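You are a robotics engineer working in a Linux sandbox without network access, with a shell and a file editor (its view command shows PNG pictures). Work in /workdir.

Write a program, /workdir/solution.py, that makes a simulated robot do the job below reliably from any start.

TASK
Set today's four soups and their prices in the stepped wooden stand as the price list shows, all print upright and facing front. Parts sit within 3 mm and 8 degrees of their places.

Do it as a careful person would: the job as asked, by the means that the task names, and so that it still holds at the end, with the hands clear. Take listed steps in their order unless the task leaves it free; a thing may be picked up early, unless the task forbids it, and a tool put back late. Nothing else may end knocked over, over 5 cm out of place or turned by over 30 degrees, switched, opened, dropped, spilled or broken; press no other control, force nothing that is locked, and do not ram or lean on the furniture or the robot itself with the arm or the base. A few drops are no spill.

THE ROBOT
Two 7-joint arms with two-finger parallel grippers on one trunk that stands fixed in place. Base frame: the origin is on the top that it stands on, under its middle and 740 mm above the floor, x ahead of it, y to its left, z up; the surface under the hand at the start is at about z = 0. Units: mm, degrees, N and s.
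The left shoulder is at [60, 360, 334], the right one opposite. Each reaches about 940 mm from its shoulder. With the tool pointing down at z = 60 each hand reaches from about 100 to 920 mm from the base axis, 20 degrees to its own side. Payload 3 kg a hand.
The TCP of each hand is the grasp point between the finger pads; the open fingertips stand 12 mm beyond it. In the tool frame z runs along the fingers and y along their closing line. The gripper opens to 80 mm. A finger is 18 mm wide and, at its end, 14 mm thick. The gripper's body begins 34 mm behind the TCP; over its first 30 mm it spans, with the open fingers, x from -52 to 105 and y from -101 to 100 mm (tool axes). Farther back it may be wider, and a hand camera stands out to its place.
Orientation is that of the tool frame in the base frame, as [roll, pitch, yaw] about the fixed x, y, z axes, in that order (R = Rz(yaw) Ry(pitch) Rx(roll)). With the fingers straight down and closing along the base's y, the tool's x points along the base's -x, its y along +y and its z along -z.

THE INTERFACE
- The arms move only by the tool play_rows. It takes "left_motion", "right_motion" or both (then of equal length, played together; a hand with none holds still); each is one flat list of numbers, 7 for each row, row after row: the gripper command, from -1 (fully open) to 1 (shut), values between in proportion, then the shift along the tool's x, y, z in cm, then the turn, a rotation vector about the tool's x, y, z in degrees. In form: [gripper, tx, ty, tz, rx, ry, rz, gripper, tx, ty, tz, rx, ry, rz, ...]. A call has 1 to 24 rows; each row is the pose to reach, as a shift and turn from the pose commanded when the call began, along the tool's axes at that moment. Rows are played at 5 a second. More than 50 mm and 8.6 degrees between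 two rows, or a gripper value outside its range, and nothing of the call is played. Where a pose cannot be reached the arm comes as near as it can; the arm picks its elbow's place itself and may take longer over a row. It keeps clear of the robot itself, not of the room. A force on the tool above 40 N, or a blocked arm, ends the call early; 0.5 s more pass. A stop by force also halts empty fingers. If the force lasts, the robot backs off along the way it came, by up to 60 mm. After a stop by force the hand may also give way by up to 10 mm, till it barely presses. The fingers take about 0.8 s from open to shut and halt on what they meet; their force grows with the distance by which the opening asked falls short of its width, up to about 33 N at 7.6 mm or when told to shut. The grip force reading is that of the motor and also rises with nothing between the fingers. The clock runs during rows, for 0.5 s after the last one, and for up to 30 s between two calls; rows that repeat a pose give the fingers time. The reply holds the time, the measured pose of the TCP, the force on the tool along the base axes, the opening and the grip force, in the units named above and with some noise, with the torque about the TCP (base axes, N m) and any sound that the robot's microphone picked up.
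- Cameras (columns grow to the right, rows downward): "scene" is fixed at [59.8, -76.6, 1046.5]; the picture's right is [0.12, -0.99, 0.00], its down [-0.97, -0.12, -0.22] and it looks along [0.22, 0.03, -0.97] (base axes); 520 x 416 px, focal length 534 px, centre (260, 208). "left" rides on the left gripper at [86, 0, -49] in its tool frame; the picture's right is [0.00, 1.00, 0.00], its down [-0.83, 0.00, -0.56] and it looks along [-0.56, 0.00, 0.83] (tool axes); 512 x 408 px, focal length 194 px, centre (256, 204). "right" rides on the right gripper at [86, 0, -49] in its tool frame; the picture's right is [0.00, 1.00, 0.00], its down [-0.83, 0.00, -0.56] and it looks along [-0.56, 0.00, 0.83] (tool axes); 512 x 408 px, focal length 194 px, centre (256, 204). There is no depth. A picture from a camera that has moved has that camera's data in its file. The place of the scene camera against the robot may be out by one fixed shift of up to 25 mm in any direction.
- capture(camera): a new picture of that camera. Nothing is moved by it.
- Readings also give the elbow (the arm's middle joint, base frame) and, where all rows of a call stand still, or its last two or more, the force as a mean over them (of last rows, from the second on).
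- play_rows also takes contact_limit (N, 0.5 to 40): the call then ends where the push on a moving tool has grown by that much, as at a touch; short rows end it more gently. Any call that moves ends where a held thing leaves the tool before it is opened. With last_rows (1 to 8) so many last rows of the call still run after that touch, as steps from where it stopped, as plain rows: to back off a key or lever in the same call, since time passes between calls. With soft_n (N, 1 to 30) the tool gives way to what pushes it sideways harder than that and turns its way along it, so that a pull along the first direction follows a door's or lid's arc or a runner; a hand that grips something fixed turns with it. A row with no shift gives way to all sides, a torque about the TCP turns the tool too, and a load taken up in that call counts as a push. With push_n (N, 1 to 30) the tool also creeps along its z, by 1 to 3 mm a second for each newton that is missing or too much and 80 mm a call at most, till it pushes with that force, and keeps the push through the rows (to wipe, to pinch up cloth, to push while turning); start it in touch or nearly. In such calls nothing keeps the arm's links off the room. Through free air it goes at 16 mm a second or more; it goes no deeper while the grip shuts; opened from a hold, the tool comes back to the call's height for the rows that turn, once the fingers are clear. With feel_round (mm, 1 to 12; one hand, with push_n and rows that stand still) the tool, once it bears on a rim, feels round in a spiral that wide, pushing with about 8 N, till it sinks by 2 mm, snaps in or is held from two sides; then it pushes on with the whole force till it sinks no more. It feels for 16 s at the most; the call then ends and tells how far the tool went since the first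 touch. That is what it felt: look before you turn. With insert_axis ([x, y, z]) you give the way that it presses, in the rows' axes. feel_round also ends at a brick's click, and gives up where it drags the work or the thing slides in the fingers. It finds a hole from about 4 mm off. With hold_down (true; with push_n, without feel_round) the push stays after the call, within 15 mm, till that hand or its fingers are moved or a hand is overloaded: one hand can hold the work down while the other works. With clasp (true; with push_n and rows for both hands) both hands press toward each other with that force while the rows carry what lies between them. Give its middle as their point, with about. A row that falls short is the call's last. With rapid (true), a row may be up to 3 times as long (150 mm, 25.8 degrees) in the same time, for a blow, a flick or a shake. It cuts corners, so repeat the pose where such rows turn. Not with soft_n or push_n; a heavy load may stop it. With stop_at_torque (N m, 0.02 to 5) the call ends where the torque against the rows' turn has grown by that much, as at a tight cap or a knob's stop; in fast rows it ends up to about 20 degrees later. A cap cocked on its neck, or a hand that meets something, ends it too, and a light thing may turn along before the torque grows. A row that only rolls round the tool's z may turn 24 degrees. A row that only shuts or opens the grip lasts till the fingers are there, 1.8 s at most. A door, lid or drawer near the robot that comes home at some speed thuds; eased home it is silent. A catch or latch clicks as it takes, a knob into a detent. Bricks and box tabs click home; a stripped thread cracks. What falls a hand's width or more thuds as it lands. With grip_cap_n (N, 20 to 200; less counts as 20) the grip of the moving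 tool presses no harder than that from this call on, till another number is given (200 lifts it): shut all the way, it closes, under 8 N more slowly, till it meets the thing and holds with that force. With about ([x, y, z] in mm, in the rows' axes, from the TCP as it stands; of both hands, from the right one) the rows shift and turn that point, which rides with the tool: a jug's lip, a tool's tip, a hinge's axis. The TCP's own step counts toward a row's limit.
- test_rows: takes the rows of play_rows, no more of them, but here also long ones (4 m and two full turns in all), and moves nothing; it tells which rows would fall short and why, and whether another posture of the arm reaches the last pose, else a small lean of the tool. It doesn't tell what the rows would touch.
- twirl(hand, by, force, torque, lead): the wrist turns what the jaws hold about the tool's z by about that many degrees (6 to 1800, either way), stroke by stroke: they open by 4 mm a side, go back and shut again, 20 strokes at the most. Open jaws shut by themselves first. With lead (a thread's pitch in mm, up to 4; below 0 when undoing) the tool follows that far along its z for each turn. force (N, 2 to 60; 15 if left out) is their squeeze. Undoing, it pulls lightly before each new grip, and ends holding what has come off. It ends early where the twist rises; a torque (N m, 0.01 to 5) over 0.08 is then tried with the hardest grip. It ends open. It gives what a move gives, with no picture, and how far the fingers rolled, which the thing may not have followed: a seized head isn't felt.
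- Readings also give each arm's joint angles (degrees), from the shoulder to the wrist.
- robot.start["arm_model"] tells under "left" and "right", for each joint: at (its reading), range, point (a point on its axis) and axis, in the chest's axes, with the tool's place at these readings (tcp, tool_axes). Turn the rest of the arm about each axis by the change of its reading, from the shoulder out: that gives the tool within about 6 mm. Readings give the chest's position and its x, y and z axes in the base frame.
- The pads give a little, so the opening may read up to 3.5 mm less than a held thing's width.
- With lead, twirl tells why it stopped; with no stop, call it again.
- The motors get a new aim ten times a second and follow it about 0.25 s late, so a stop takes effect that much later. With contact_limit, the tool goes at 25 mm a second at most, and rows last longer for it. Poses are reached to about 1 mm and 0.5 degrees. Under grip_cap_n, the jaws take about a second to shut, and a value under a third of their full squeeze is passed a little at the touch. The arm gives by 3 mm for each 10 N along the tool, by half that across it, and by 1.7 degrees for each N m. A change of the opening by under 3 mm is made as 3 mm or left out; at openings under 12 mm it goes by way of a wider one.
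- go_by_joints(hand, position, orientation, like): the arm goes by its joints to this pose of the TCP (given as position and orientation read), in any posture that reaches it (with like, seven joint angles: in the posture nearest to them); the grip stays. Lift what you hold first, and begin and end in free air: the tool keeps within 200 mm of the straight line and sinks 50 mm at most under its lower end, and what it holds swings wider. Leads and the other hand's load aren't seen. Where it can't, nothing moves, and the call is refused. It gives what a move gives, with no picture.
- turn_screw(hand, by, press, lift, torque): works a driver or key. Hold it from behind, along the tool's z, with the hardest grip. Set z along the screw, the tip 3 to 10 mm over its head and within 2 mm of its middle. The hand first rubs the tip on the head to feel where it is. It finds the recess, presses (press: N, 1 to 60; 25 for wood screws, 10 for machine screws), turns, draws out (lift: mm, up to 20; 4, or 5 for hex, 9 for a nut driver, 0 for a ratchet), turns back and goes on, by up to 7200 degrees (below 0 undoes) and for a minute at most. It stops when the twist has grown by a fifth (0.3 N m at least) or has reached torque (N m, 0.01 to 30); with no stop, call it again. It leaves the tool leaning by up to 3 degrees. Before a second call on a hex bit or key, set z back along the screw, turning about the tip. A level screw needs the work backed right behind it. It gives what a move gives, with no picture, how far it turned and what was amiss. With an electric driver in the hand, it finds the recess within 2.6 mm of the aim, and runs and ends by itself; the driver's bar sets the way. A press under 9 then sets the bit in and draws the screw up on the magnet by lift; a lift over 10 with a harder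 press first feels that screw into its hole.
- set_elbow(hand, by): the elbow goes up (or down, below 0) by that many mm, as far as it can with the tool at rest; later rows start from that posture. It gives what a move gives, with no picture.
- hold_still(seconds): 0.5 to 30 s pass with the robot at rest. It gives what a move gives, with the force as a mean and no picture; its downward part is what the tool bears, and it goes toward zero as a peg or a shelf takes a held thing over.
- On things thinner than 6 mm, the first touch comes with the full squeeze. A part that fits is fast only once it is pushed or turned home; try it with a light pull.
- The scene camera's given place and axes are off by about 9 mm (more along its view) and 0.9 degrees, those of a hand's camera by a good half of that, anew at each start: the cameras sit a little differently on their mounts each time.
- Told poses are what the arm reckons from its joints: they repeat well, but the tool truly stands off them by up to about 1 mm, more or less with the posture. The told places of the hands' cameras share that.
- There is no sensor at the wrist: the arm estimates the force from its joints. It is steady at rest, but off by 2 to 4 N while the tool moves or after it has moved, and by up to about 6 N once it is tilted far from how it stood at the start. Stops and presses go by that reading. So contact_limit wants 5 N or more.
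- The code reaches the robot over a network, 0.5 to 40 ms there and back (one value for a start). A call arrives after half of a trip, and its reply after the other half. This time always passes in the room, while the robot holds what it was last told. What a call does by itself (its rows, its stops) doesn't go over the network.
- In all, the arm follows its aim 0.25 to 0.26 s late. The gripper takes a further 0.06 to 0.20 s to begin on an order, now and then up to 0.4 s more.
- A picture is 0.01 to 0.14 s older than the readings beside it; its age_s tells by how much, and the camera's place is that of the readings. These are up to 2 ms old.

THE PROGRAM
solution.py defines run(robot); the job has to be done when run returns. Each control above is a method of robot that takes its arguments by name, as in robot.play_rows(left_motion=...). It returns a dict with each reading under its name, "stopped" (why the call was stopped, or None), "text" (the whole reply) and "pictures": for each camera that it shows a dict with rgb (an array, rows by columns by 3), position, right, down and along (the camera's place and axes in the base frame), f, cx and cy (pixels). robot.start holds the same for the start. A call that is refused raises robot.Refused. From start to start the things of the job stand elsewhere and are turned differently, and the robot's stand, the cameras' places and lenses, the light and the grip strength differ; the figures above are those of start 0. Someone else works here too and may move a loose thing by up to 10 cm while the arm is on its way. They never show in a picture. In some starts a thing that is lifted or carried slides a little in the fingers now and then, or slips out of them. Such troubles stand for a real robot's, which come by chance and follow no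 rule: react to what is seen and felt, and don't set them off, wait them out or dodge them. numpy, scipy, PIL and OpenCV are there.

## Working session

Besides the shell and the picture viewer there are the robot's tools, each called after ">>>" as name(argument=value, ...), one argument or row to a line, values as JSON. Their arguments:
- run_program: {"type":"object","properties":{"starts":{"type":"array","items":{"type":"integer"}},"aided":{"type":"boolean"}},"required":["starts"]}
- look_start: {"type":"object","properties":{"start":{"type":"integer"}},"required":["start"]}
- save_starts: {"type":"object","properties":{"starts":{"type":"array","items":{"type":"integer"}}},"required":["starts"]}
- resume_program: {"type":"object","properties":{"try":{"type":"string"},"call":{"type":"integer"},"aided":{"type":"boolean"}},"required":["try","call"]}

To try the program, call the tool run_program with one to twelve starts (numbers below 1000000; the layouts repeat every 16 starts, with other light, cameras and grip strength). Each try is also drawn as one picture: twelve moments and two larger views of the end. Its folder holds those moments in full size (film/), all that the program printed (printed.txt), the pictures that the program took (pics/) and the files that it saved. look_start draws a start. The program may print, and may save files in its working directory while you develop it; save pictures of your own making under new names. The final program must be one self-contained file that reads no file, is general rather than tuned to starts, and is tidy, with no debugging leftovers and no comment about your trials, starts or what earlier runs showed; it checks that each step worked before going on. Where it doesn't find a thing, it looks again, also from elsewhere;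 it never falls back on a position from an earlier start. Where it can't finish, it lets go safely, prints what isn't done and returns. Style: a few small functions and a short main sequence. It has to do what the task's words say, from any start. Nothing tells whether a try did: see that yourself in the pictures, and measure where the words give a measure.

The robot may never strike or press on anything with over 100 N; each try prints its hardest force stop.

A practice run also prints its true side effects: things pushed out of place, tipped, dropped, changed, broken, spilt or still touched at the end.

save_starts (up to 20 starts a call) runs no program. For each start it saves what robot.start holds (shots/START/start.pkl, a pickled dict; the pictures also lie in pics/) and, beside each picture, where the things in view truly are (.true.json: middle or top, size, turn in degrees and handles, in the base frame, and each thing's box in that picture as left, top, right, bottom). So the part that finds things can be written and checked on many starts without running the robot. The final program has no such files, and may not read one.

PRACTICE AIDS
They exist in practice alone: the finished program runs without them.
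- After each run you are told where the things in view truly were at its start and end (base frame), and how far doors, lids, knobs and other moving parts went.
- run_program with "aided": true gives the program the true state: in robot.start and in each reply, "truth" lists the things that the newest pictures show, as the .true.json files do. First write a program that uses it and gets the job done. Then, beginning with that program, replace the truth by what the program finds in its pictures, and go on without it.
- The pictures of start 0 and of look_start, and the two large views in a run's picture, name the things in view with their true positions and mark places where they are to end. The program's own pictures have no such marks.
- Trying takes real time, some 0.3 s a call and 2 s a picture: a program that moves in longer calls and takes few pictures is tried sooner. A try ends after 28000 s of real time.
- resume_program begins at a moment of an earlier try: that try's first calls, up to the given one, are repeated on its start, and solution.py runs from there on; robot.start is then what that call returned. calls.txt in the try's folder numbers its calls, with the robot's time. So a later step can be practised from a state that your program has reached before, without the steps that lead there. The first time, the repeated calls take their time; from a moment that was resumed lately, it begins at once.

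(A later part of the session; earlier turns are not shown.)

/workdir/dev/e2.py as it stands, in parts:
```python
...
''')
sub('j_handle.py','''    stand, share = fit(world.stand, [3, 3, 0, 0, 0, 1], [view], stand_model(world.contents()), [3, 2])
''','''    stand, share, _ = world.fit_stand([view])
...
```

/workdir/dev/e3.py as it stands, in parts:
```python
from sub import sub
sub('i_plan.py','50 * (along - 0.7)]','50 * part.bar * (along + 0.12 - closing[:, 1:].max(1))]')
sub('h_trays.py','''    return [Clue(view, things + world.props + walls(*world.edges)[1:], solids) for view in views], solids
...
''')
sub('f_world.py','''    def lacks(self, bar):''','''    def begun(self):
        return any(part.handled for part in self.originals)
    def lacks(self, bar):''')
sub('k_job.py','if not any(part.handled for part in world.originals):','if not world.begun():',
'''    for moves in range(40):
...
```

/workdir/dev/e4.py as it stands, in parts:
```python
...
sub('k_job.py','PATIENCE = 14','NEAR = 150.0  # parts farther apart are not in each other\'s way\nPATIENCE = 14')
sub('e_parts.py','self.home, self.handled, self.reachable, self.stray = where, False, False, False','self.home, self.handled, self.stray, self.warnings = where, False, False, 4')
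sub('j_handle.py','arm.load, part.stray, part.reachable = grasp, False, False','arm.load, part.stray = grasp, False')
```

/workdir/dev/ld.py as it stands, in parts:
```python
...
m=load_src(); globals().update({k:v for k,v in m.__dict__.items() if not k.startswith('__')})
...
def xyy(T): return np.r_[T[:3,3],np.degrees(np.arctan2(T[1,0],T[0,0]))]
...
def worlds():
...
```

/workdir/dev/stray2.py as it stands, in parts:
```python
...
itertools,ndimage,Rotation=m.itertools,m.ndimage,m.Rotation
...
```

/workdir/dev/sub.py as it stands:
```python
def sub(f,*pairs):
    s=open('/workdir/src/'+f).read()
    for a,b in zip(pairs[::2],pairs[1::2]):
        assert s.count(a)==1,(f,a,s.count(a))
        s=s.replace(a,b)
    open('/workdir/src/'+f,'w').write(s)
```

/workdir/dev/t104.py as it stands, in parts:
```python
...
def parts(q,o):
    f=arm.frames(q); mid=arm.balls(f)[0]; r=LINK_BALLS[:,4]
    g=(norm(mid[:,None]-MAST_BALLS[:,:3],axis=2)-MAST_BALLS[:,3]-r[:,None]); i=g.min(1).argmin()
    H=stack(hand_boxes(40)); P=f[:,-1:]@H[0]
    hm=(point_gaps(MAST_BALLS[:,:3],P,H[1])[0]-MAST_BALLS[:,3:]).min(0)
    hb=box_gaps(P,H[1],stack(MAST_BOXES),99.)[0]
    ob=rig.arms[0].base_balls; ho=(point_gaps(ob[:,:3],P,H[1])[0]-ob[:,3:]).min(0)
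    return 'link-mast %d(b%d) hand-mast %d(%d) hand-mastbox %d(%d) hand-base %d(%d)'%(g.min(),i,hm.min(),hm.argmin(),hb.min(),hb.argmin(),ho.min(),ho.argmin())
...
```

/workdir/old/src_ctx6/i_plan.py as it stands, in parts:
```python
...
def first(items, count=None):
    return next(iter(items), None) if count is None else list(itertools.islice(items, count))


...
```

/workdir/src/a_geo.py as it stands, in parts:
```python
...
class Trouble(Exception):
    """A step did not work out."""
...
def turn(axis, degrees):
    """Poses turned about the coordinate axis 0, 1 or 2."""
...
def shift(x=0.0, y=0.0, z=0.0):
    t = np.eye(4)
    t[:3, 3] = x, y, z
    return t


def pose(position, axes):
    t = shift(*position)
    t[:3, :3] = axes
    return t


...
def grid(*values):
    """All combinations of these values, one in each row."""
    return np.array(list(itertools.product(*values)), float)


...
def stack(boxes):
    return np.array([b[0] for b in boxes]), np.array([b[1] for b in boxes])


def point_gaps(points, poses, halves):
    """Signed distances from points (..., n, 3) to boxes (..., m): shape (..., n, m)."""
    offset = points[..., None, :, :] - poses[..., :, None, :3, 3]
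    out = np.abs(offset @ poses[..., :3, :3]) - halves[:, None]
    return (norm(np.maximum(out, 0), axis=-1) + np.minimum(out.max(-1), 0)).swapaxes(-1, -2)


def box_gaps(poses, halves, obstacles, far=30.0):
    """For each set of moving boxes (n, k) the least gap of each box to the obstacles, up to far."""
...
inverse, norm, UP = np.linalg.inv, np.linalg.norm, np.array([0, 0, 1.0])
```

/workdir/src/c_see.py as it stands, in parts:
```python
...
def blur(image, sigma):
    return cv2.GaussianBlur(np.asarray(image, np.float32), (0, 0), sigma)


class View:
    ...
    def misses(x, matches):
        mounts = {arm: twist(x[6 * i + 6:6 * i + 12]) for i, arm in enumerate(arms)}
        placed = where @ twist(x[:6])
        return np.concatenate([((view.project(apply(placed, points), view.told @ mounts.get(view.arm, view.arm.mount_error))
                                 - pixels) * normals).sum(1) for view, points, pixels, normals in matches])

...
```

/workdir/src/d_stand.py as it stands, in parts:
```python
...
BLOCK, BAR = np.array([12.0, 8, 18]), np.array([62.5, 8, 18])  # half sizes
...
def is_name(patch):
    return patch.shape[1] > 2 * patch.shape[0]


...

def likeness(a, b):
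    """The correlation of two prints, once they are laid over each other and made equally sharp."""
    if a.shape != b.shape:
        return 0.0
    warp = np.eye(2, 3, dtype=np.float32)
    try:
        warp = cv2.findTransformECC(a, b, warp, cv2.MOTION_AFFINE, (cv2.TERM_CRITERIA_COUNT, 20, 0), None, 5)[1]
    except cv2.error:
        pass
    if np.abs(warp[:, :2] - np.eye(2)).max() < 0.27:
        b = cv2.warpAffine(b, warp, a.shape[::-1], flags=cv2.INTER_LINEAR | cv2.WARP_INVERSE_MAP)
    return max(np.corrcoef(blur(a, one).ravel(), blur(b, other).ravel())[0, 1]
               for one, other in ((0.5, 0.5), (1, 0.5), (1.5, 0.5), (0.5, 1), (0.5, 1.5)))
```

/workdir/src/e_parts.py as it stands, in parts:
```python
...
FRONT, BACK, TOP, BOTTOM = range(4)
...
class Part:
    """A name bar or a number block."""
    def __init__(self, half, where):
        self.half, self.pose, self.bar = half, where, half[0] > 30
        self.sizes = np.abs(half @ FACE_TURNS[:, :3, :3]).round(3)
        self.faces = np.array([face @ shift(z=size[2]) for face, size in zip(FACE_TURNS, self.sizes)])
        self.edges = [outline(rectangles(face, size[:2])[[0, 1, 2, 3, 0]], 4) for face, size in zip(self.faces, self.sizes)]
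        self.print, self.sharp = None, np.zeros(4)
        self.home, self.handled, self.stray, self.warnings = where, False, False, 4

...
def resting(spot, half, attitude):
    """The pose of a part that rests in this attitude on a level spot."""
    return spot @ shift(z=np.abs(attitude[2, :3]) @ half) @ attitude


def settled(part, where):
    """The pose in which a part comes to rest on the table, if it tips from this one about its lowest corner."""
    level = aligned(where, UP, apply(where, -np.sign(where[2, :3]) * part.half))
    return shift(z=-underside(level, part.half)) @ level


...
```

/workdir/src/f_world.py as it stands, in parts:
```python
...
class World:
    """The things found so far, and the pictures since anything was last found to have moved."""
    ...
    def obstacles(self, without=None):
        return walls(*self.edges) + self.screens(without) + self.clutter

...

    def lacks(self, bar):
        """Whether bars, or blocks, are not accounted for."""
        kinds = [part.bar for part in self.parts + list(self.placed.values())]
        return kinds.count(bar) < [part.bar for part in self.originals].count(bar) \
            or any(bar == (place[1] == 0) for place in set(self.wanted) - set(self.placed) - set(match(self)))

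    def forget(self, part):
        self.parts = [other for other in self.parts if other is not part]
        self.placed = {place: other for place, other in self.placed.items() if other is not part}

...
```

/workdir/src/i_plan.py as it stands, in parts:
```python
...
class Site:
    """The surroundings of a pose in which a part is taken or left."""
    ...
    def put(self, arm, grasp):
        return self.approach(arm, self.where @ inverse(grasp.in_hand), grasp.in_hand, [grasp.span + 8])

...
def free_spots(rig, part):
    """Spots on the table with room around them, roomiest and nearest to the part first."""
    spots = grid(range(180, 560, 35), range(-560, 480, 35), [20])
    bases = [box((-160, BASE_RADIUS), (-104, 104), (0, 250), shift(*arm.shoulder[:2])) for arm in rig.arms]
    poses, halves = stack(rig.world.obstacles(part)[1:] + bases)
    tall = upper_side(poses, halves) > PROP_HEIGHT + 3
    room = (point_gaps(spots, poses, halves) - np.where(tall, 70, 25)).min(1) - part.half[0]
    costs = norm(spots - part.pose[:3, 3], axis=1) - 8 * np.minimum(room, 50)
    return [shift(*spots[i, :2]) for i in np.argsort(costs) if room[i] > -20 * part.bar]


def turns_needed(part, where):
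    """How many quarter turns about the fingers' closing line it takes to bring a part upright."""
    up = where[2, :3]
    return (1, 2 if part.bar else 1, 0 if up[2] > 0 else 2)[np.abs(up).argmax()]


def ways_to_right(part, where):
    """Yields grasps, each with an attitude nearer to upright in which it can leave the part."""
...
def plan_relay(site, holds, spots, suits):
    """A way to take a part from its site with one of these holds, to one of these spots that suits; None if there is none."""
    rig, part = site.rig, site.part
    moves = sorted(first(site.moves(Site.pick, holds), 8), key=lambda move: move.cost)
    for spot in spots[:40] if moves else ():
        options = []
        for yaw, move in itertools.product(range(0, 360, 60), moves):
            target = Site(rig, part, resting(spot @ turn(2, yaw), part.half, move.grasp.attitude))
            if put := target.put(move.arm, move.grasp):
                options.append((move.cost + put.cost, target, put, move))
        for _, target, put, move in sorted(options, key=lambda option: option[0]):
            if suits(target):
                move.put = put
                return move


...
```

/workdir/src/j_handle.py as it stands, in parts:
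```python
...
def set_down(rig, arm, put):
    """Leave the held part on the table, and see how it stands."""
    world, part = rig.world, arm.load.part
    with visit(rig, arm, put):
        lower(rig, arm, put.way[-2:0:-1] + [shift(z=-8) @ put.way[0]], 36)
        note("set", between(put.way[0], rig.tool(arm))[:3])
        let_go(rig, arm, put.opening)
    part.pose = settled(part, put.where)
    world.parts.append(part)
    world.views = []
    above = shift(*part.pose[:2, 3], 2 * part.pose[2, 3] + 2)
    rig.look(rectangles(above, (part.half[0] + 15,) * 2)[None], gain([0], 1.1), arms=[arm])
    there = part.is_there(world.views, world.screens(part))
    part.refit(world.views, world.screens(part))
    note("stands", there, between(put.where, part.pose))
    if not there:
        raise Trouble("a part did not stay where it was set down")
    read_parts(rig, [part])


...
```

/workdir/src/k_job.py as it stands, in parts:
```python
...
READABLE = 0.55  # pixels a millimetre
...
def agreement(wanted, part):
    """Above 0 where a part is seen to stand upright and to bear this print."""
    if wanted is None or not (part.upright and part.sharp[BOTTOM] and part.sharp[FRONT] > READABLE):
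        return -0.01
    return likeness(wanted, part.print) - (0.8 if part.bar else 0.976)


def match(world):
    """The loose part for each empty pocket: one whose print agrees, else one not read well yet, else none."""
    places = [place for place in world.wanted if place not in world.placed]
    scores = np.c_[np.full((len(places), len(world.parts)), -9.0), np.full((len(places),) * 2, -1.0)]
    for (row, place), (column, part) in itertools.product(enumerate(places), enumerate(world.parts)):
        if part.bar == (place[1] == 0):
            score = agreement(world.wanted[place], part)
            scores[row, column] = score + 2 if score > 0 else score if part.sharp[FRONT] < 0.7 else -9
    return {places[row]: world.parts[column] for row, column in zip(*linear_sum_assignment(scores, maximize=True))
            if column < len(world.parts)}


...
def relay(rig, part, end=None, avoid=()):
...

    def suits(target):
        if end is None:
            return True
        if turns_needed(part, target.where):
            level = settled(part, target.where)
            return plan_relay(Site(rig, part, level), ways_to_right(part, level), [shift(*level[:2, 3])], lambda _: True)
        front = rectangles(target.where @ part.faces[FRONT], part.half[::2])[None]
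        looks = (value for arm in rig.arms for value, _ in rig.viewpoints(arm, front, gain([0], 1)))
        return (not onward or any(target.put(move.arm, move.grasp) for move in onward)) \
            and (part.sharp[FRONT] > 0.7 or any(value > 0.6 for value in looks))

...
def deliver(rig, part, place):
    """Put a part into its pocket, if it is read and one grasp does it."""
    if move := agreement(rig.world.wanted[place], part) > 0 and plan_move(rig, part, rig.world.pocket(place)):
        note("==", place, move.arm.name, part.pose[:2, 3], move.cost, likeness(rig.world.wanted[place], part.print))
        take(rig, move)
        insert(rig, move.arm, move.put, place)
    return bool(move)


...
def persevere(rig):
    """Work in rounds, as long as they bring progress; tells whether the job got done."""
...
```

```bash
cd /workdir/dev; cat > /tmp/e1.py <<'E'
from sub import sub
import re
s=open('/workdir/src/d_stand.py').read()
i=s.index('def likeness')
s=s[:i]+'''def mismatch(a, b):
    """How much two prints differ but for place, sharpness and light: names on the whole, digits at their worst spot."""
    warp = np.eye(2, 3, dtype=np.float32)
    with contextlib.suppress(cv2.error):
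        warp = cv2.findTransformECC(a, b, warp, cv2.MOTION_AFFINE, (cv2.TERM_CRITERIA_COUNT, 20, 0), None, 5)[1]
    if np.abs(warp[:, :2] - np.eye(2)).max() < 0.27:
        b = cv2.warpAffine(b, warp, a.shape[::-1], flags=cv2.INTER_LINEAR | cv2.WARP_INVERSE_MAP)
    (y, x), soft, b = np.indices(a.shape), blur(a, 1.5), blur(b, 0.7)
    terms = np.stack([np.ones_like(a), blur(a, 0.5), soft, blur(a, 3), soft * x, soft * y, soft ** 2], -1)
    rest = (b - terms @ np.linalg.lstsq(terms.reshape(a.size, -1), b.ravel(), rcond=None)[0]) / (b.std() + 1e-6)
    return rest.std() if is_name(a) else np.abs(blur(rest, 1)).max()
'''
open('/workdir/src/d_stand.py','w').write(s)
sub('k_job.py','''    """Above 0 where a part is seen to stand upright and to bear this print."""
    if wanted is None or not (part.upright and part.sharp[BOTTOM] and part.sharp[FRONT] > READABLE):
        return -0.01
    return likeness(wanted, part.print) - (0.8 if part.bar else 0.976)
''','''    """Above 0 where a part is seen to stand upright and to bear this print; the lower, the less likely it does."""
    if wanted is None or not (part.upright and part.sharp[BOTTOM] and part.sharp[FRONT]):
        return -0.2
    margin = 1 - mismatch(wanted, part.print) / (0.5 if part.bar else 0.65)
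    return margin if part.sharp[FRONT] > READABLE else min(margin / 2, -0.01)
''','''one whose print agrees, else one not read well yet, else none."""''','''one whose print agrees, else one worth a better look, else none."""''',
'''            scores[row, column] = score + 2 if score > 0 else score if part.sharp[FRONT] < 0.7 else -9
''','''            doubtful = part.sharp[FRONT] < 0.7 or score > -0.6 and not (part.handled or part.bar)
            scores[row, column] = score + 2 if score > 0 else score if doubtful else -9
''','np.full((len(places),) * 2, -1.0)','np.full((len(places),) * 2, -3.0)',
', likeness(rig.world.wanted[place], part.print))',', agreement(rig.world.wanted[place], part))')
E
python /tmp/e1.py || (cp /tmp/e1.py ./e_tmp.py; python e_tmp.py; rm e_tmp.py); grep -n "likeness" ../src/*.py; grep -n "def blur" -A3 ../src/*.py
cat > t126.py <<'E'
from ld import *
out=pickle.load(open('prints.pkl','rb'))
for s,wanted,ps in out:
    if len(wanted)!=18: continue
    w=World([]); w.wanted=wanted
    for bar,P,sh,pr,name in ps:
        p=Part(BAR if bar else BLOCK,P); p.sharp,p.print=sh,pr; w.parts.append(p)
    t0=time.time(); M=match(w); t=time.time()-t0
    sc={k:agreement(wanted[k],p) for k,p in M.items()}
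    rest=[p for p in w.parts if p not in M.values()]
    print(s,len(M),'min sure %.2f'%min(v for v in sc.values() if v>0),[(k,round(v,2),M[k].pose[:2,3].round().tolist(),round(M[k].sharp[0],2)) for k,v in sc.items() if v<=0],'spares',[(p.pose[:2,3].round().astype(int).tolist(),round(max(agreement(x,p) for k,x in wanted.items() if (k[1]==0)==p.bar),2)) for p in rest],'%.2f'%t)
E
python t126.py | sed 's/np.float..//g' | cut -c1-260
```

```text
../src/c_see.py:22:def blur(image, sigma):
../src/c_see.py-23-    return cv2.GaussianBlur(np.asarray(image, np.float32), (0, 0), sigma)
../src/c_see.py-24-
../src/c_see.py-25-
13 18 min sure 0.42 [] spares [([284, 456], (-0.34)), ([15, 428], -0.2), ([241, -70], (-0.72)), ([296, -180], (-0.99))] 0.46
7 18 min sure 0.29 [] spares [([334, 405], (-0.48)), ([291, -120], (-0.89)), ([345, -229], (-0.88))] 0.45
107 18 min sure 0.11 [((2, 0), -0.2, [106.0, 233.0], (0.0)), ((2, 3), -0.2, [384.0, -277.0], (0.0))] spares [([334, 205], (-0.5)), ([291, -320], (-0.56)), ([346, -430], (-0.99))] 0.41
110 18 min sure 0.30 [((3, 1), -0.2, [130.0, -454.0], (0.0))] spares [([334, 206], (-0.34)), ([347, -430], (-1.11)), ([291, -319], (-0.2))] 0.42
96 18 min sure 0.40 [] spares [([336, 205], (-0.38)), ([629, -372], -0.2), ([291, -319], (-0.57)), ([346, -430], (-0.81))] 0.46
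97 18 min sure 0.32 [] spares [([335, 205], (-0.49)), ([291, -320], (-0.81)), ([346, -430], (-1.28))] 0.45
98 18 min sure 0.16 [((3, 0), -0.01, [279.0, 303.0], (0.52))] spares [([335, 204], (-0.3)), ([292, -320], (-0.23)), ([346, -431], (-0.83))] 0.46
99 18 min sure 0.31 [((1, 3), -0.01, [274.0, -340.0], (0.5)), ((2, 0), -0.2, [176.0, 295.0], (0.0))] spares [([335, 405], (-0.39)), ([291, -120], (-0.68)), ([346, -229], (-0.89))] 0.43
112 18 min sure 0.25 [((0, 0), -0.2, [461.0, 17.0], (0.0)), ((1, 0), -0.01, [508.0, 237.0], (0.49)), ((2, 0), -0.2, [295.0, 263.0], (0.0)), ((3, 2), -0.01, [88.0, -213.0], (0.5)), ((3, 3), -0.2, [518.0, -345.0], (0.0))] spares [([335, 206], -0.2), ([292, -319]
113 18 min sure 0.39 [((1, 3), -0.2, [61.0, -79.0], (0.0)), ((3, 4), -0.01, [94.0, -31.0], (0.54))] spares [([335, 206], (-0.27)), ([291, -320], (-0.42)), ([346, -431], (-0.97))] 0.44
115 18 min sure 0.35 [((1, 3), (-0.93), [274.0, -340.0], (0.55)), ((2, 0), (-0.13), [335.0, 406.0], (0.54))] spares [([175, 294], -0.2), ([291, -120], (-0.4)), ([347, -229], (-0.81))] 0.45
117 18 min sure 0.54 [((0, 0), -0.01, [264.0, 209.0], (0.54)), ((2, 0), -0.01, [125.0, 178.0], (0.47))] spares [([335, 205], (-0.34)), ([345, -430], (-0.77)), ([291, -320], (-0.42))] 0.45
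119 18 min sure 0.34 [((0, 0), -0.01, [270.0, 418.0], (0.52))] spares [([335, 405], (-0.47)), ([291, -120], (-0.71)), ([345, -230], (-0.96))] 0.44
120 18 min sure 0.22 [((1, 0), -0.2, [52.0, 210.0], (0.0)), ((2, 2), -0.01, [108.0, -46.0], (0.49)), ((2, 3), -0.2, [237.0, -323.0], (0.0))] spares [([336, 305], (-0.36)), ([292, -220], (-0.73)), ([347, -330], (-0.84))] 0.41
121 17 min sure 0.41 [((2, 0), -0.01, [210.0, 204.0], (0.52))] spares [([335, 454], (-0.32)), ([346, -180], (-1.05)), ([291, -70], (-0.91)), ([74, -77], (-0.55))] 0.44
123 18 min sure 0.31 [((2, 0), -0.2, [107.0, 235.0], (0.0))] spares [([335, 205], (-0.4)), ([291, -320], (-0.61)), ([346, -430], (-1.02))] 0.43
124 18 min sure 0.13 [] spares [([334, 304], (-0.36)), ([290, -220], (-0.65)), ([346, -330], (-0.74))] 0.45
125 18 min sure 0.29 [((0, 2), -0.2, [346.0, -101.0], (0.0))] spares [([285, 456], (-0.44)), ([296, -179], (-1.01)), ([243, -71], (-0.73))] 0.42
127 18 min sure 0.26 [((0, 0), -0.2, [122.0, 224.0], (0.0)), ((2, 0), -0.01, [226.0, 382.0], (0.5)), ((3, 0), (-0.3), [479.0, 263.0], (0.52))] spares [([335, 405], (-0.35)), ([346, -230], (-0.96)), ([291, -121], (-0.39))] 0.43
128 18 min sure 0.21 [((1, 3), -0.01, [218.0, -273.0], (0.51)), ((3, 2), -0.2, [89.0, -214.0], (0.0)), ((3, 4), -0.01, [218.0, -232.0], (0.51))] spares [([335, 205], (-0.5)), ([292, -320], (-0.55)), ([346, -429], (-1.05))] 0.43
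130 18 min sure 0.33 [((1, 2), -0.01, [520.0, -328.0], (0.51)), ((1, 4), (-0.29), [290.0, -319.0], (0.49)), ((3, 0), -0.01, [278.0, 303.0], (0.54))] spares [([335, 205], (-0.31)), ([145, 11], (-0.25)), ([346, -429], (-0.89))] 0.44
132 18 min sure 0.31 [((3, 1), -0.01, [185.0, -295.0], (0.53))] spares [([334, 205], (-0.2)), ([346, -429], (-0.91)), ([291, -320], (-0.23))] 0.44
134 18 min sure 0.21 [((0, 4), -0.01, [179.0, -157.0], (0.52))] spares [([285, 455], (-0.25)), ([296, -178], (-0.82)), ([241, -70], (-0.59))] 0.45
137 18 min sure 0.48 [((2, 0), -0.01, [210.0, 204.0], (0.51))] spares [([335, 455], (-0.44)), ([290, -70], (-0.7)), ([345, -180], (-0.84))] 0.44
138 18 min sure 0.12 [((0, 2), -0.01, [116.0, -94.0], (0.48)), ((1, 1), -0.01, [95.0, 14.0], (0.52)), ((1, 2), -0.01, [192.0, -281.0], (0.47))] spares [([335, 305], (-0.39)), ([291, -220], (-0.9)), ([347, -330], (-0.75))] 0.44
141 18 min sure 0.29 [((1, 2), -0.01, [127.0, -32.0], (0.46))] spares [([285, 455], (-0.37)), ([241, -70], (-0.77)), ([297, -180], (-0.94))] 0.44
142 18 min sure 0.14 [((3, 1), -0.2, [130.0, -453.0], (0.0))] spares [([335, 205], (-0.48)), ([291, -320], (-0.36)), ([345, -430], (-0.89))] 0.42
0 18 min sure 0.20 [((1, 3), -0.01, [219.0, -272.0], (0.51))] spares [([335, 205], (-0.53)), ([292, -319], (-0.41)), ([347, -430], (-0.57))] 0.45
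12 18 min sure 0.01 [] spares [([334, 305], (-0.36)), ([344, -330], (-0.84)), ([290, -220], (-0.4))] 0.44
14 18 min sure 0.38 [((1, 1), -0.2, [130.0, -453.0], (0.0))] spares [([334, 206], (-0.38)), ([345, -430], (-0.81)), ([291, -320], (-0.45))] 0.42
8 18 min sure 0.06 [((0, 3), -0.2, [237.0, -323.0], (0.0)), ((1, 0), -0.2, [52.0, 210.0], (0.0))] spares [([335, 305], (-0.35)), ([291, -220], (-0.61)), ([347, -330], (-0.78))] 0.40
9 18 min sure 0.37 [((2, 0), (-0.25), [210.0, 205.0], (0.54))] spares [([336, 456], (-0.4)), ([291, -70], (-0.56)), ([345, -179], (-0.92))] 0.44Traceback (most recent call last):
  File "/tmp/e1.py", line 1, in <module>
    from sub import sub
ModuleNotFoundError: No module named 'sub'
```

```bash
cd /workdir/dev; cat > e_tmp.py <<'E'
from sub import sub
sub('k_job.py','        return -0.2\n','        return -0.08\n',
'''            doubtful = part.sharp[FRONT] < 0.7 or score > -0.6 and not (part.handled or part.bar)
            scores[row, column] = score + 2 if score > 0 else score if doubtful else -9
''','''            least = 0 if part.handled or world.misses(part.bar) else -0.3 * (world.setbacks + 2 * (not part.bar))
            scores[row, column] = score + 2 if score > 0 else score if part.sharp[FRONT] < 0.7 or score > least else -9
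''',
'''    def suits(target):
        if end is None:
            return True
        if turns_needed(part, target.where):
            level = settled(part, target.where)
            return plan_relay(Site(rig, part, level), ways_to_right(part, level), [shift(*level[:2, 3])], lambda _: True)
        front''','''    def suits(target):
        if end is None:
            return True
        if turns_needed(part, target.where):
            level = settled(part, target.where)
            return plan_relay(Site(rig, part, level), ways_to_right(part, level), [shift(*level[:2, 3])], suits)
        if turns_needed(part, part.pose):
            return True
        front''')
sub('f_world.py','''    def lacks(self, bar):
        """Whether bars, or blocks, are not accounted for."""
        kinds = [part.bar for part in self.parts + list(self.placed.values())]
        return kinds.count(bar) < [part.bar for part in self.originals].count(bar) \\
            or any(bar == (place[1] == 0) for place in set(self.wanted) - set(self.placed) - set(match(self)))
''','''    def misses(self, bar):
        """Whether there are fewer bars, or blocks, than at first."""
        kinds = [part.bar for part in self.parts + list(self.placed.values())]
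        return kinds.count(bar) < [part.bar for part in self.originals].count(bar)

    def lacks(self, bar):
        """Whether bars, or blocks, have to be searched for."""
        unmatched = set(self.wanted) - set(self.placed) - set(match(self))
        return self.misses(bar) or any(bar == (place[1] == 0) for place in unmatched)
''')
sub('i_plan.py','''    spots = grid(range(180, 560, 35), range(-560, 480, 35), [20])
''','''    _, right, left = rig.world.edges
    spots = grid(range(180, 560, 35), np.arange(right + 50 + part.half[0], left - 50, 35), [20])
''','''    costs = norm(spots - part.pose[:3, 3], axis=1) - 8 * np.minimum(room, 50)
''','''    costs = norm(spots - part.pose[:3, 3], axis=1) - 8 * np.minimum(room, 50) + rig.random.uniform(0, 60 * part.moves, len(spots))
''','''        for yaw, move in itertools.product(range(0, 360, 60), moves):
''','''        for yaw, move in itertools.product(np.arange(0, 360, 60) + 25 * part.moves, moves):
''')
sub('e_parts.py','''self.home, self.handled, self.stray, self.warnings = where, False, False, 4''','''self.home, self.handled, self.stray, self.warnings, self.moves = where, False, False, 4, 0''')
sub('j_handle.py','''    part.pose = settled(part, put.where)
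''','''    part.pose, part.moves = settled(part, put.where), part.moves + 1
''')
E
python e_tmp.py; cat > t127.py <<'E'
# offline job with random drops, ideal perception:  t127.py seed layouts...
from ld import *
import signal
rig,get=worlds(); ops=[]; seed=int(sys.argv[1]); P=0.2
def drop(p,a,b):
    w=rig.world
    for k in range(3000):
        c=a+(b-a)*(rnd.uniform() if rnd.uniform()<0.3 else 0)+rnd.normal(0,25+k/10,2)
        att=[turn(0,90),turn(0,-90),turn(0,0),turn(0,180),turn(1,90)][rnd.choice(5,p=[.38,.38,.14,.08,.02] if p.bar else [.27,.27,.16,.1,.2])]
        T=resting(shift(*c)@turn(2,rnd.uniform(0,360)),p.half,att)
        s=Site(rig,p,T)
        if box_gaps((shift(z=5)@T)[None,None],p.half[None],stack(w.obstacles(p)[1:])).min()>0.5 and c[0]>0 and w.edges[1]+30<c[1] and point_gaps(s.bases[:,:3],T[None,None],p.half[None]).min()>100: break
    p.pose=T; p.sharp[:]=1; p.sharp[0]=p.upright; p.moves=0; w.parts.append(p); ops.append('DROP%s%s'%(c.round().astype(int),att_of(p))); raise Trouble('slip')
def att_of(p): return 'xyz'[abs(p.pose[2,:3]).argmax()]+'-'*int(p.pose[2,2]<-.9)
def take(rig,mv):
    p=mv.grasp.part; rig.world.forget(p); p.handled=True; ops.append('%s%d%s'%(mv.arm.name[0],mv.cost,'B'*int(p.bar)))
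    if rnd.uniform()<P and not hasattr(mv,'end'): drop(p,p.pose[:2,3],mv.put.where[:2,3])
    mv.arm.load=mv.grasp
def set_down(rig,arm,put):
    p=arm.load.part; arm.load=None; p.pose=shift(*rnd.normal(0,.7,2))@settled(p,put.where); p.pose=pose(p.pose[:3,3],(turn(2,rnd.normal(0,2))@p.pose)[:3,:3]); rig.world.parts.append(p); p.sharp[:]=1; p.sharp[0]=p.upright; p.moves+=1
    ops[-1]+='>%s%s'%(p.pose[:2,3].round().astype(int),att_of(p))
def insert(rig,arm,put,place):
    rig.world.placed[place]=arm.load.part; arm.load=None; ops[-1]+='>%d%d'%place
m.sweep_with=lambda rig,mv:ops.append('SWEEP')
m.take,m.set_down,m.insert=take,set_down,insert; m.look_around=lambda rig:None; m.mismatch=lambda a,b:0
m.print=lambda *a:str(a[1])!='slip' and ops.append('!'+str(a[1])[:22]); m.put_back_next=lambda rig:None
class Out(Exception): pass
def alarm(*a): raise Out()
for s in map(int,sys.argv[2:]):
    w=get(s); w.parts=[p for p in w.parts if p.pose[0,3]<640]; rnd=np.random.default_rng(s+100*seed); t0=time.time(); ops.clear()
    for a in rig.arms: a.load=None
    w.clutter=[(shift(*c[0][:2,3],26),np.r_[c[1][:2],26]) for c in w.clutter if c[0][0,3]>540]
    need=[p for p in w.parts if not (abs(xyy(p.pose)[3]+90)<6 and min(abs(p.pose[0,3]-x) for x in((335,285) if p.bar else (291,346,241,296)))<4)]
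    rnd.shuffle(need); M={}
    for place in sorted(w.wanted):
        c=[p for p in need if p.bar==(place[1]==0)]
        if c: need.remove(c[0]); M[place]=c[0]
    w.wanted={k:v for k,v in w.wanted.items() if k in M}
    m.match=lambda w:{k:v for k,v in M.items() if k not in w.placed}
    signal.signal(signal.SIGALRM,alarm); signal.alarm(500)
    try: ok=m.persevere(rig)
    except Out: ok='timeout'
    signal.alarm(0)
    print(s,seed,ok,'%.0fs'%(time.time()-t0),len(w.placed),'moves',sum(o[0] in 'lr' for o in ops),'drops',sum(o[0]=='D' for o in ops),'|',' '.join(ops),flush=True)
E
export OMP_NUM_THREADS=1 OPENBLAS_NUM_THREADS=1; (python t127.py 0 9 0 1 2 3 4 5 6 > /tmp/s0.txt 2>&1 &) ; (python t127.py 0 7 8 10 11 12 13 14 15 > /tmp/s1.txt 2>&1 &); sleep 5; cat ../src/b_arm.py
```

```text
# ------------------------------------------------------------------ the robot's body

JOINT_AXES = 2, 1, 2, 1, 2, 1, 2
UPPER_ARM, FOREARM, WRIST = np.array([82.5, 0, 316]), np.array([-82.5, 0, 384]), np.array([-88.0, 0, 207])
LINK_BALLS = np.array([  # joint, middle, radius
    (0, 0, -62, 0, 64), (0, 0, 62, 0, 64), (2, 0, 0, 100, 64), (2, 0, 0, 170, 62), (2, 0, 0, 235, 62),
    (2, 45, 35, 285, 60), (3, 0, 52, 0, 60), (3, 0, -52, 0, 60), (3, -50, -30, 40, 60), (3, -82, 0, 100, 60),
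    (3, -82, 0, 160, 60), (4, 0, 35, -170, 52), (4, 0, 72, -120, 40), (4, 0, 80, -65, 42), (4, 0, 70, 0, 56),
    (4, 0, 5, 0, 56), (5, -88, 0, -30, 52), (5, -88, 0, 20, 52), (6, 0, 0, 65, 50)], float)
UPPER_BALLS, FORE_BALLS, WRIST_BALLS = slice(0, 5), slice(9, 14), slice(14, None)
FOOT_BALLS = np.array([(0, 0, -325, 77), (0, 0, -270, 73), (0, 0, -205, 66), (0, 0, -140, 62), (0, 0, -75, 68)], float)
BASE_RADIUS = 96.0  # nothing can pass nearer than this to the axis of an arm's base
MAST_BALLS = np.array([(-0.205 * (z - 100), 0, z, 24) for z in range(120, 850, 30)]
                      + [(-130, 0, z, 110) for z in (940, 1040)], float)
MAST_BOXES = [box((-115, 74), (-30, 30), (80, 114)), box((-38, 38), (-38, 38), (0, 90))] \
    + [box((-51, 51), (-28, 28), (0, 52), turn(2, a)) for a in (0, 60, 120)]
UNTWISTED = np.array([(-180, -66, -90, -180, -85, -180, -360), (180, 180, 90, 180, 85, 180, 360)])  # limits that suit go_by_joints
TIP = 12.0
FINGERS, HAND_BOXES = 4, 10  # how many boxes stand for the fingers, and for the whole hand


@functools.cache
def hand_boxes(opening):
    """The gripper and its camera in the tool frame."""
    inner = opening / 2
    tips = [box((-9, 9), (s * inner, s * (inner + 14)), (-12, TIP)) for s in (-1, 1)]
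    roots = [box((-11, 11), (s * (inner + 4), s * (inner + 27)), (-36, -12)) for s in (-1, 1)]
    return tips + roots + [box((-22, 22), (-102, 102), (-60, -34)), box((-31, 31), (-102, 102), (-125, -55)),
                           box((-54, -25), (-24, 24), (-90, -45)), box((25, 70), (-10, 10), (-104, -68)),
                           box((64, 110), (-17, 17), (-90, -44)), box((-60, 60), (-90, 90), (-165, -115))]


def told_tool(reading, name):
    axes = Rotation.from_euler("xyz", reading[name + "_orientation"], degrees=True).as_matrix()
    return pose(reading[name + "_position"], axes)


def told_camera(shot):
    axes = np.array([shot["right"], shot["down"], shot["along"]], float).T
    return pose(shot["position"], Rotation.from_matrix(axes).as_matrix())


class Arm:
    """Kinematics of one arm, and the state of its hand."""

    def __init__(self, name, start):
        model = start["arm_model"][name]
        mirror = np.sign(model["axis"][0][2])
        self.name = name
        self.shoulder = np.add(model["point"][0], start["chest position"])
        self.signs = np.array([mirror, 1] * 3 + [mirror])
        self.middles = LINK_BALLS[:, 1:4] * (1, mirror, 1)
        self.low, self.high = np.clip(np.transpose(model["range"]), *UNTWISTED)
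        self.rest = np.array([0, -38, 0, 62, 0, 100, 0.0])
        self.foot_balls = FOOT_BALLS + np.r_[self.shoulder, 0]
        self.base_balls = grid(*self.shoulder[:2, None], range(0, 250, 30), [BASE_RADIUS])
        foot = shift(*self.shoulder[:2])
        self.foot_boxes = [box((-160, 20), (-104, 104), (0, 20), foot), box((-150, 5), (-82, 82), (0, 115), foot)]
        shot = start["pictures"][name]
        self.mount = inverse(told_tool(start, name)) @ told_camera(shot)
        self.focal, self.mount_error, self.red_gain = shot["f"], np.eye(4), None
        self.opening, self.command, self.load = 80.0, -1.0, None
        self.trail, self.dead_ends = [], []  # postures that it came through, and those that it found no way to
        self.failures = []  # tool poses at which it failed
        self.lookouts, self.lookout_tools = self.downward_postures()

    def hand(self):
        """The boxes around the hand and what it holds, in the tool frame."""
        return hand_boxes(self.opening) + ([(self.load.in_hand, self.load.part.half)] if self.load else [])

    def frames(self, q):
        """The poses after each joint and of the tool, for postures (n, 7): shape (n, 8, 4, 4)."""
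        steps = self.shoulder, (0, 0, 0), (0, 0, 0), UPPER_ARM, FOREARM, (0, 0, 0), (WRIST[0], 0, 0)
        out = [np.eye(4)]
        for step, axis, angle in zip(steps, JOINT_AXES, (np.atleast_2d(q) * self.signs).T):
            out.append(out[-1] @ shift(*step) @ turn(axis, angle))
        return np.stack(out[1:] + [out[-1] @ shift(z=WRIST[2])], 1)

    def tool(self, q):
        return self.frames(q)[0, -1]

    def balls(self, frames):
        links = frames[:, LINK_BALLS[:, 0].astype(int)]
        return (links[..., :3, :3] @ self.middles[..., None])[..., 0] + links[..., :3, 3]

    def slack(self, q):
        return np.minimum(q - self.low, self.high - q)

    def postures(self, tool, step=4.0):
        """All postures that give this tool pose, sampled along the last joint."""
        q7 = np.repeat(np.arange(self.low[6], self.high[6], step) * self.signs[6], 2)
        r6 = (tool @ turn(2, -q7))[:, :3, :3]
        wrist = tool[:3, 3] - r6 @ WRIST - self.shoulder
        a, b = norm(UPPER_ARM), norm(FOREARM)
        bend = np.arctan2(*UPPER_ARM[::2]) - np.arctan2(*FOREARM[::2])
        with np.errstate(invalid="ignore"):
            q4 = np.degrees(bend + np.arccos(((wrist ** 2).sum(1) - a * a - b * b) / (2 * a * b)))
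            in4, in6 = turn(1, -q4)[:, :3, :3] @ UPPER_ARM + FOREARM, (wrist[:, None] @ r6)[:, 0]
            q5 = np.degrees(np.arcsin(-in6[:, 1] / in4[:, 0]))
            q5[1::2] = 180 - q5[1::2]
            q6 = np.degrees(np.arctan2(in4[:, 0] * np.cos(np.radians(q5)), in4[:, 2]) - np.arctan2(in6[:, 0], in6[:, 2]))
            r3 = r6 @ (turn(1, -q6) @ turn(2, -q5) @ turn(1, -q4))[:, :3, :3]
            q1, q2, q3 = np.degrees([np.arctan2(r3[:, 1, 2], r3[:, 0, 2]), np.arccos(r3[:, 2, 2]),
                                     np.arctan2(r3[:, 2, 1], -r3[:, 2, 0])])
            q = np.r_[np.c_[q1, q2, q3, q4, q5, q6, q7], np.c_[q1 + 180, -q2, q3 + 180, q4, q5, q6, q7]] * self.signs
            q = (q - self.low) % 360 + self.low
            return q[self.slack(q).min(1) > 0]

    def follow(self, q, *tools):
        """The postures through which straight moves of the tool lead, or None where they can't."""
        path, goals = [np.array(q, float)], []
        for begin, end in zip((self.tool(q),) + tools, tools):
            way = between(begin, end)
            count = 2 + int(max(norm(way[:3]) / 30, norm(way[3:]) / 8))
            goals += [begin @ twist(way * part) for part in np.linspace(0, 1, count)[1:]]
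        for goal in goals:
            for _ in range(3):
                frames = self.frames(q)[0]
                axes = frames[np.arange(7), :3, JOINT_AXES] * self.signs[:, None]
                jacobian = np.c_[np.radians(np.cross(axes, frames[7, :3, 3] - frames[:7, :3, 3])), axes].T
                error = (between(frames[7], goal).reshape(2, 3) @ frames[7, :3, :3].T).ravel()
                q = q + jacobian.T @ np.linalg.solve(jacobian @ jacobian.T + 1e-3 * np.eye(6), error)
            if self.slack(q).min() < 1 or np.abs(error).max() > 0.5 or np.abs(q - path[-1]).max() > 30:
                return None
            path.append(q)

    def strain(self, q):
        """How awkward postures are."""
        near_end = (np.maximum(18 - self.slack(q), 0) ** 2).sum(-1) / 4
        return near_end + np.abs(q) @ [0.15, 0.15, 0.25, 0, 0.35, 0, 0] + 2 * np.maximum(60 - q[..., 3], 0)

    def downward_postures(self):
        """Many postures with the hand over the table, to choose viewpoints from, and their tool poses."""
        random = np.random.default_rng(0)
        q = random.uniform([-75, -55, -35, 35, -45, -45, -195], [140, 75, 35, 168, 45, 45, 105], (260000, 7))
        q[:, 5] += 180 - q[:, 1] - q[:, 3]
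        q = q[self.slack(q).min(1) > 5]
        tools = np.concatenate([self.frames(some)[:, -1] for some in np.array_split(q, 20)])
        x, y, z = tools[:, :3, 3].T
        keep = (x > -80) & (x < 640) & (np.abs(y) < 680) & (z > 85) & (z < 520) & (random.uniform(size=len(q)) < (200 / z) ** 2)
        return q[keep], tools[keep]

    def may_reach(self, q):
        """Which of these postures are unlike all that it found no way to."""
        return (norm((q[:, None] - np.reshape(self.dead_ends, (-1, 7)))[..., :6], axis=2) > 35).all(1)
```

```bash
cd /workdir/dev; cat t88.py; python t88.py ../runs/033_start134 196 216 2>&1 | cut -c1-230; grep -h -B3 -A1 STOP ../runs/033_start142/notes.txt | cut -c1-220; grep -n "STEP_TOPS\b.*=\|POCKET_X.*=\|POCKET_Y.*=" ../src/d_stand.py
```

```text
from ld import *
d=pickle.load(open(sys.argv[1]+'/log.pkl','rb'))
for n in range(int(sys.argv[2]),int(sys.argv[3])):
    c=d['calls'][n]; r=c.get('r',{}); a=c['a']; h=a.get('hand') or a.get('camera') or ('left' if 'left_motion' in a else 'right')
    if c['k'] in('test_rows','hold_still') : continue
    rows=np.reshape(a.get(h+'_motion',[0]*7),(-1,7))
    print(n,c['k'][:5],h[0],len(rows),rows[-1,:4].round(1),a.get('contact_limit',''),r.get(h+'_position'),r.get(h+'_orientation'),r.get(h+'_wrist_force'),r.get(h+'_opening'),(r.get('stopped') or '')[:110])
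196 go_by r 1 [0 0 0 0]  [-60.7, -225.6, 353.4] [168.5, 42.8, 139.0] [2.1, -0.9, 0.9] 80.0 
197 go_by r 1 [0 0 0 0]  [-74.8, -253.4, 183.1] [179.5, 44.6, 150.8] [0.8, -0.8, 0.5] 80.0 
199 captu r 1 [0 0 0 0]  None None None None 
200 go_by r 1 [0 0 0 0]  [-112.6, -188.5, 211.0] [148.0, 6.4, 89.7] [1.8, -1.8, 0.0] 80.0 
201 go_by r 1 [0 0 0 0]  [-147.9, -130.2, 255.5] [173.2, -28.1, 34.4] [1.1, -1.1, -1.0] 80.0 
202 go_by r 1 [0 0 0 0]  [-147.5, -99.3, 236.9] [-159.6, -20.8, -24.6] [0.3, -1.8, -0.4] 80.0 
203 go_by r 1 [0 0 0 0]  [-145.5, -71.6, 216.2] [-152.2, 3.3, -72.7] [1.1, -0.8, -1.0] 80.0 
204 go_by r 1 [0 0 0 0]  [-142.8, -70.3, 212.8] [-152.6, 6.1, -77.5] [0.1, 0.3, 0.1] 80.0 
205 go_by r 1 [0 0 0 0]  [-116.1, -70.9, 196.7] [-152.2, 11.9, -90.5] [0.7, 0.1, -0.5] 80.0 
206 go_by r 1 [0 0 0 0]  [-61.8, -87.0, 158.6] [-150.5, 12.5, -101.8] [0.7, -1.1, -0.6] 80.0 
208 captu r 1 [0 0 0 0]  None None None None 
209 go_by r 1 [0 0 0 0]  [-76.5, -132.2, 342.8] [-137.7, 38.6, -110.4] [1.8, -0.8, -1.3] 80.0 
210 go_by r 1 [0 0 0 0]  [-150.1, -109.7, 512.7] [-168.3, 8.5, -116.5] [1.0, -0.9, -0.1] 80.0 
211 go_by r 1 [0 0 0 0]  [-201.1, -252.1, 915.5] [135.8, 38.0, -139.5] [1.6, -0.6, -0.1] 80.0 
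212 go_by r 1 [0 0 0 0]  [-44.5, -629.2, 1065.6] [68.7, 23.1, -166.2] [1.9, -0.4, 0.6] 80.0 
213 go_by r 1 [0 0 0 0]  [-32.0, -312.5, 1067.5] [102.2, 58.4, 152.4] [-0.1, -0.5, -1.3] 80.0 
214 go_by r 1 [0 0 0 0]  [232.9, -359.7, 975.2] [180.0, 56.0, -179.8] [0.7, -0.7, -0.8] 80.0 
215 go_by l 1 [0 0 0 0]  [516.2, 213.4, 582.6] [144.5, 9.1, 131.5] [4.3, 2.6, 0.5] 80.0 
 580  52 c318 aim 0.6 [0.6, 1.4, -0.1]
 587  53 c324 aim 0.59 [0.6, 1.1, 0.1]
 589  53 c328 insert [0.6, 0.5, 8.1, -0.1, 0.1, -0.1] [-0.1, 1.9, 1.6]
 589  53 c329 STOP play_rows stopped in row 4 (left hand): the force on the tool passed its limit at 40 N (the readings are from  [233.0, -120.6, 47.5] [232.3, -360.3, 975.3]
 591  53 c329 felt [0.2, 0.7, -0.0, -0.0, 0.1, -0.1] stopped in row 4 (left hand): the force on the tool passed its limit at 40 N (th
--
 640  56 c362 stands True [-0.1, -0.8, -0.0, -0.0, 0.0, -4.2]
 640  56 c362 == (0, 3) left [250.8, -280.2] 165.76 0.99
 653  57 c369 take 0.77 [-0.1, -1.0, 8.3] [39.0, 36.0, 32.0, 104.0, -20.0, 35.0, -200.0]
 663  57 c376 STOP play_rows stopped in row 1 (left hand): the force on the tool passed its limit at 40 N (the readings are from  [251.8, -280.5, 27.3] [232.3, -360.3, 975.3]
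 664  57 c376 gripped 16 16.0 16.0 [0.1, 0.0, -0.5, 0.3, -0.0, 0.2]
--
 905  78 c556 aim 0.83 [-1.4, 0.6, 0.3]
 911  79 c562 aim 0.71 [-0.4, 0.6, -0.2]
 913  79 c566 insert [-0.5, 0.1, 8.7, -0.1, 0.3, 0.1] [0.0, 1.2, 2.0]
 913  79 c567 STOP play_rows stopped in row 4 (right hand): the force on the tool passed its limit at 40 N (the readings are from [232.1, 360.1, 975.1] [282.9, -119.2, 68.4]
 915  79 c567 felt [1.0, -0.6, 7.6, -0.1, 0.3, 0.1] stopped in row 4 (right hand): the force on the tool passed its limit at 40 N (t
7:STEP_FRONTS, STEP_TOPS = np.array([-100.0, -50, 0, 50]), np.array([22.0, 42, 62, 82])
8:POCKET_X, POCKET_Y = (-78.8, 25.0, 55.0, 97.9, 127.9), STEP_FRONTS + 17.1
```

```bash
cd /workdir/dev; python t88.py ../runs/033_start142 325 332 | cut -c1-260;  python t88.py ../runs/033_start142 372 379 | cut -c1-260; python t88.py ../runs/033_start142 563 572 | cut -c1-260; python t88.py ../runs/033_start132 498 504 | cut -c1-260; python t88.py ../runs/033_start134 326 333 | cut -c1-260; python - <<'E'
import pickle
d=pickle.load(open('/workdir/runs/033_start142/log.pkl','rb'))
for n in (328,375,566): print(d['calls'][n]['r']['stopped'])
E
grep -h "STOP" ../runs/03[0-3]*/notes.txt | cut -c1-120 | awk '{$1="";$2="";$3=""; print}' | sort | uniq -c | sort -rn | head -20; cat /tmp/s0.txt /tmp/s1.txt | cut -c1-900
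```

```text
325 play_ l 1 [1.  0.  0.  0.2] 8.0 [232.2, -120.4, 60.1] [-179.8, 0.4, 1.7] [0.5, 1.4, 0.8] 23.1 
327 play_ l 6 [1.  0.  0.  1.6] 8.0 [232.9, -121.0, 55.6] [-179.9, 0.2, 1.7] [-0.1, 1.9, 1.6] 23.1 stopped in row 4 (left hand): the force on the tool changed by as much as was asked; the commanded pose now li
328 play_ l 4 [1. 0. 0. 0.]  [233.0, -120.6, 47.5] [-179.9, 0.1, 1.7] [1.4, 1.6, 1.5] 23.1 stopped in row 4 (left hand): the force on the tool passed its limit at 40 N (the readings are from after the 
329 play_ l 2 [0.2 0.  0.  0. ]  [233.0, -120.6, 47.4] [-179.9, 0.1, 1.7] [0.8, 1.4, 1.0] 32.1 
330 play_ l 2 [ 0.2 -0.1 -0.  -2.7]  [232.4, -120.1, 75.3] [-179.9, 0.1, 1.7] [-0.4, 0.1, 0.0] 32.1 
331 play_ l 6 [ 0.2 -0.   0.  -8.4]  [232.2, -120.5, 159.1] [-179.9, 0.1, 1.7] [-0.5, 1.3, -1.6] 32.1 
372 play_ l 9 [ 0.2 -2.   0.1  9.6] 8.0 [251.3, -280.9, 54.8] [-180.0, -12.2, -91.7] [0.8, 0.5, 0.7] 32.3 
374 play_ l 9 [ 0.2 -0.6 -0.   2.6] 8.0 [251.8, -280.5, 27.5] [179.7, -12.0, -91.3] [0.7, 1.0, 0.2] 32.3 
375 play_ l 2 [1. 0. 0. 0.]  [251.8, -280.5, 27.3] [179.7, -12.0, -91.3] [1.0, 0.2, 0.3] 16.1 stopped in row 1 (left hand): the force on the tool passed its limit at 40 N (the readings are from after the 
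376 play_ l 1 [ 1.   0.6  0.  -2.7] 20.0 [251.8, -280.2, 55.5] [179.7, -12.0, -91.3] [0.7, 0.7, -1.6] 16.1 
377 play_ l 7 [ 1.   2.1  0.1 -9.5]  [251.3, -281.0, 152.9] [-179.9, -12.1, -91.7] [-0.1, 0.0, -0.2] 16.1 
378 go_by l 1 [0 0 0 0]  [252.1, -280.7, 222.5] [-179.8, -12.0, -91.6] [0.1, 0.5, 0.4] 16.1 
563 play_ r 1 [ 1.  -0.  -0.1  0.2] 8.0 [283.6, -117.4, 72.9] [179.9, 0.5, -88.6] [1.6, 2.5, -0.4] 16.1 
565 play_ r 6 [1.  0.1 0.  1.5] 8.0 [283.5, -117.7, 69.5] [179.9, 0.5, -88.6] [0.0, 1.2, 2.0] 16.1 stopped in row 4 (right hand): the force on the tool changed by as much as was asked; the commanded pose now l
566 play_ r 4 [1. 0. 0. 0.]  [282.9, -119.2, 68.4] [179.9, 0.5, -88.6] [-0.4, 2.1, 1.1] 16.1 stopped in row 4 (right hand): the force on the tool passed its limit at 40 N (the readings are from after the
567 play_ r 2 [ 1.  -0.1 -0.  -1.9]  [283.0, -118.7, 88.4] [179.9, 0.5, -88.6] [-0.1, 0.7, 0.5] 16.1 
568 play_ r 5 [ 1.  -0.   0.  -6.4]  [282.6, -118.9, 152.1] [-179.9, -0.2, -88.1] [0.6, 2.0, -0.5] 16.1 
569 go_by r 1 [0 0 0 0]  [389.8, -350.0, 152.7] [-179.7, 0.4, -130.0] [0.1, 0.3, 0.4] 16.1 
571 play_ r 9 [1.  0.  0.  9.8] 8.0 [389.5, -349.8, 54.6] [179.7, 0.3, -130.0] [-0.1, 1.2, 0.8] 16.1 
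498 play_ r 1 [1.  0.  0.  0.2] 8.0 [404.0, -15.1, 52.9] [180.0, -24.0, -4.2] [0.7, 1.0, 1.3] 24.0 
500 play_ r 5 [ 1.  -0.6 -0.   1.4] 8.0 [403.5, -14.6, 41.9] [-179.8, -23.9, -4.1] [0.9, 1.2, 2.4] 24.0 stopped in row 5 (right hand): the force on the tool changed by as much as was asked; the commanded pose now l
501 play_ r 2 [0.2 0.  0.  0. ]  [404.1, -15.6, 42.3] [-179.7, -23.9, -4.1] [1.3, 1.2, 1.2] 28.1 stopped in row 1 (right hand): the force on the tool passed its limit at 40 N (the readings are from after the
502 play_ r 2 [ 0.2  1.  -0.1 -2.4]  [403.5, -15.0, 67.7] [-179.7, -23.9, -4.1] [0.2, 1.0, 0.1] 31.9 
503 play_ r 6 [ 0.2  3.5 -0.  -7.8]  [403.5, -14.9, 153.3] [179.7, -24.2, -3.6] [1.0, 1.1, 0.5] 31.9 
327 play_ l 6 [ 1.  -0.6  0.   1.4] 8.0 [254.0, 226.1, 56.5] [180.0, -24.2, 89.7] [2.6, 3.9, 0.7] 15.3 stopped in row 3 (left hand): the force on the tool changed by as much as was asked; the commanded pose now li
328 play_ l 4 [1. 0. 0. 0.]  [254.4, 226.5, 48.4] [-179.9, -27.3, 89.9] [1.1, 3.7, -0.2] 15.3 stopped in row 4 (left hand): it sank and bears again, or is held from two sides; the commanded pose is now th
329 play_ l 12 [1. 0. 0. 0.]  [254.4, 226.3, 47.9] [-180.0, -27.4, 90.0] [1.5, 3.5, -0.2] 15.3 stopped in row 2 (left hand): the force on the tool passed its limit at 46 N (the readings are from after the 
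330 play_ l 2 [0.4 0.  0.  0. ]  [254.4, 226.1, 48.1] [-179.9, -27.4, 89.9] [1.8, 3.6, -0.1] 24.4 
331 play_ l 2 [ 0.4  1.2 -0.1 -2.4]  [254.5, 226.1, 74.8] [179.7, -23.9, 89.7] [0.7, 2.9, -0.4] 24.4 
332 play_ l 4 [ 0.4  0.5  4.9 -1.1]  [303.9, 225.7, 86.8] [-179.8, -24.5, 89.5] [-0.8, 2.1, -1.0] 24.4 
stopped in row 4 (left hand): the force on the tool passed its limit at 40 N (the readings are from after the stop); the commanded pose is now the measured one
stopped in row 1 (left hand): the force on the tool passed its limit at 40 N (the readings are from after the stop); the commanded pose is now the measured one
stopped in row 4 (right hand): the force on the tool passed its limit at 40 N (the readings are from after the stop); the commanded pose is now the measured one
      2    STOP play_rows stopped in row 1 (left hand): the force on the tool passed its limit at 40 N (the readings
      1    STOP play_rows stopped in row 4 (right hand): the force on the tool passed its limit at 50 N (the readings
      1    STOP play_rows stopped in row 4 (right hand): the force on the tool passed its limit at 40 N (the readings
      1    STOP play_rows stopped in row 4 (right hand): the force on the tool passed its limit at 40 N (the reading
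      1    STOP play_rows stopped in row 4 (left hand): the force on the tool passed its limit at 40 N (the readings
      1    STOP play_rows stopped in row 2 (left hand): the force on the tool passed its limit at 46 N (the readings
      1    STOP play_rows stopped in row 2 (left hand): the arm was blocked (arm near the robot's body); the commande
      1    STOP play_rows stopped in row 11 (right hand): the force on the tool passed its limit at 40 N (the reading
      1    STOP play_rows stopped in row 1 (right hand): the force on the tool passed its limit at 40 N (the readings
      1    STOP go_by_joints stopped (left hand): the force on the tool passed its limit at 40 N (the readings are f
      1    STOP go_by_joints stopped (left hand): the arm was blocked (arm near the robot's body); the commanded pos
```

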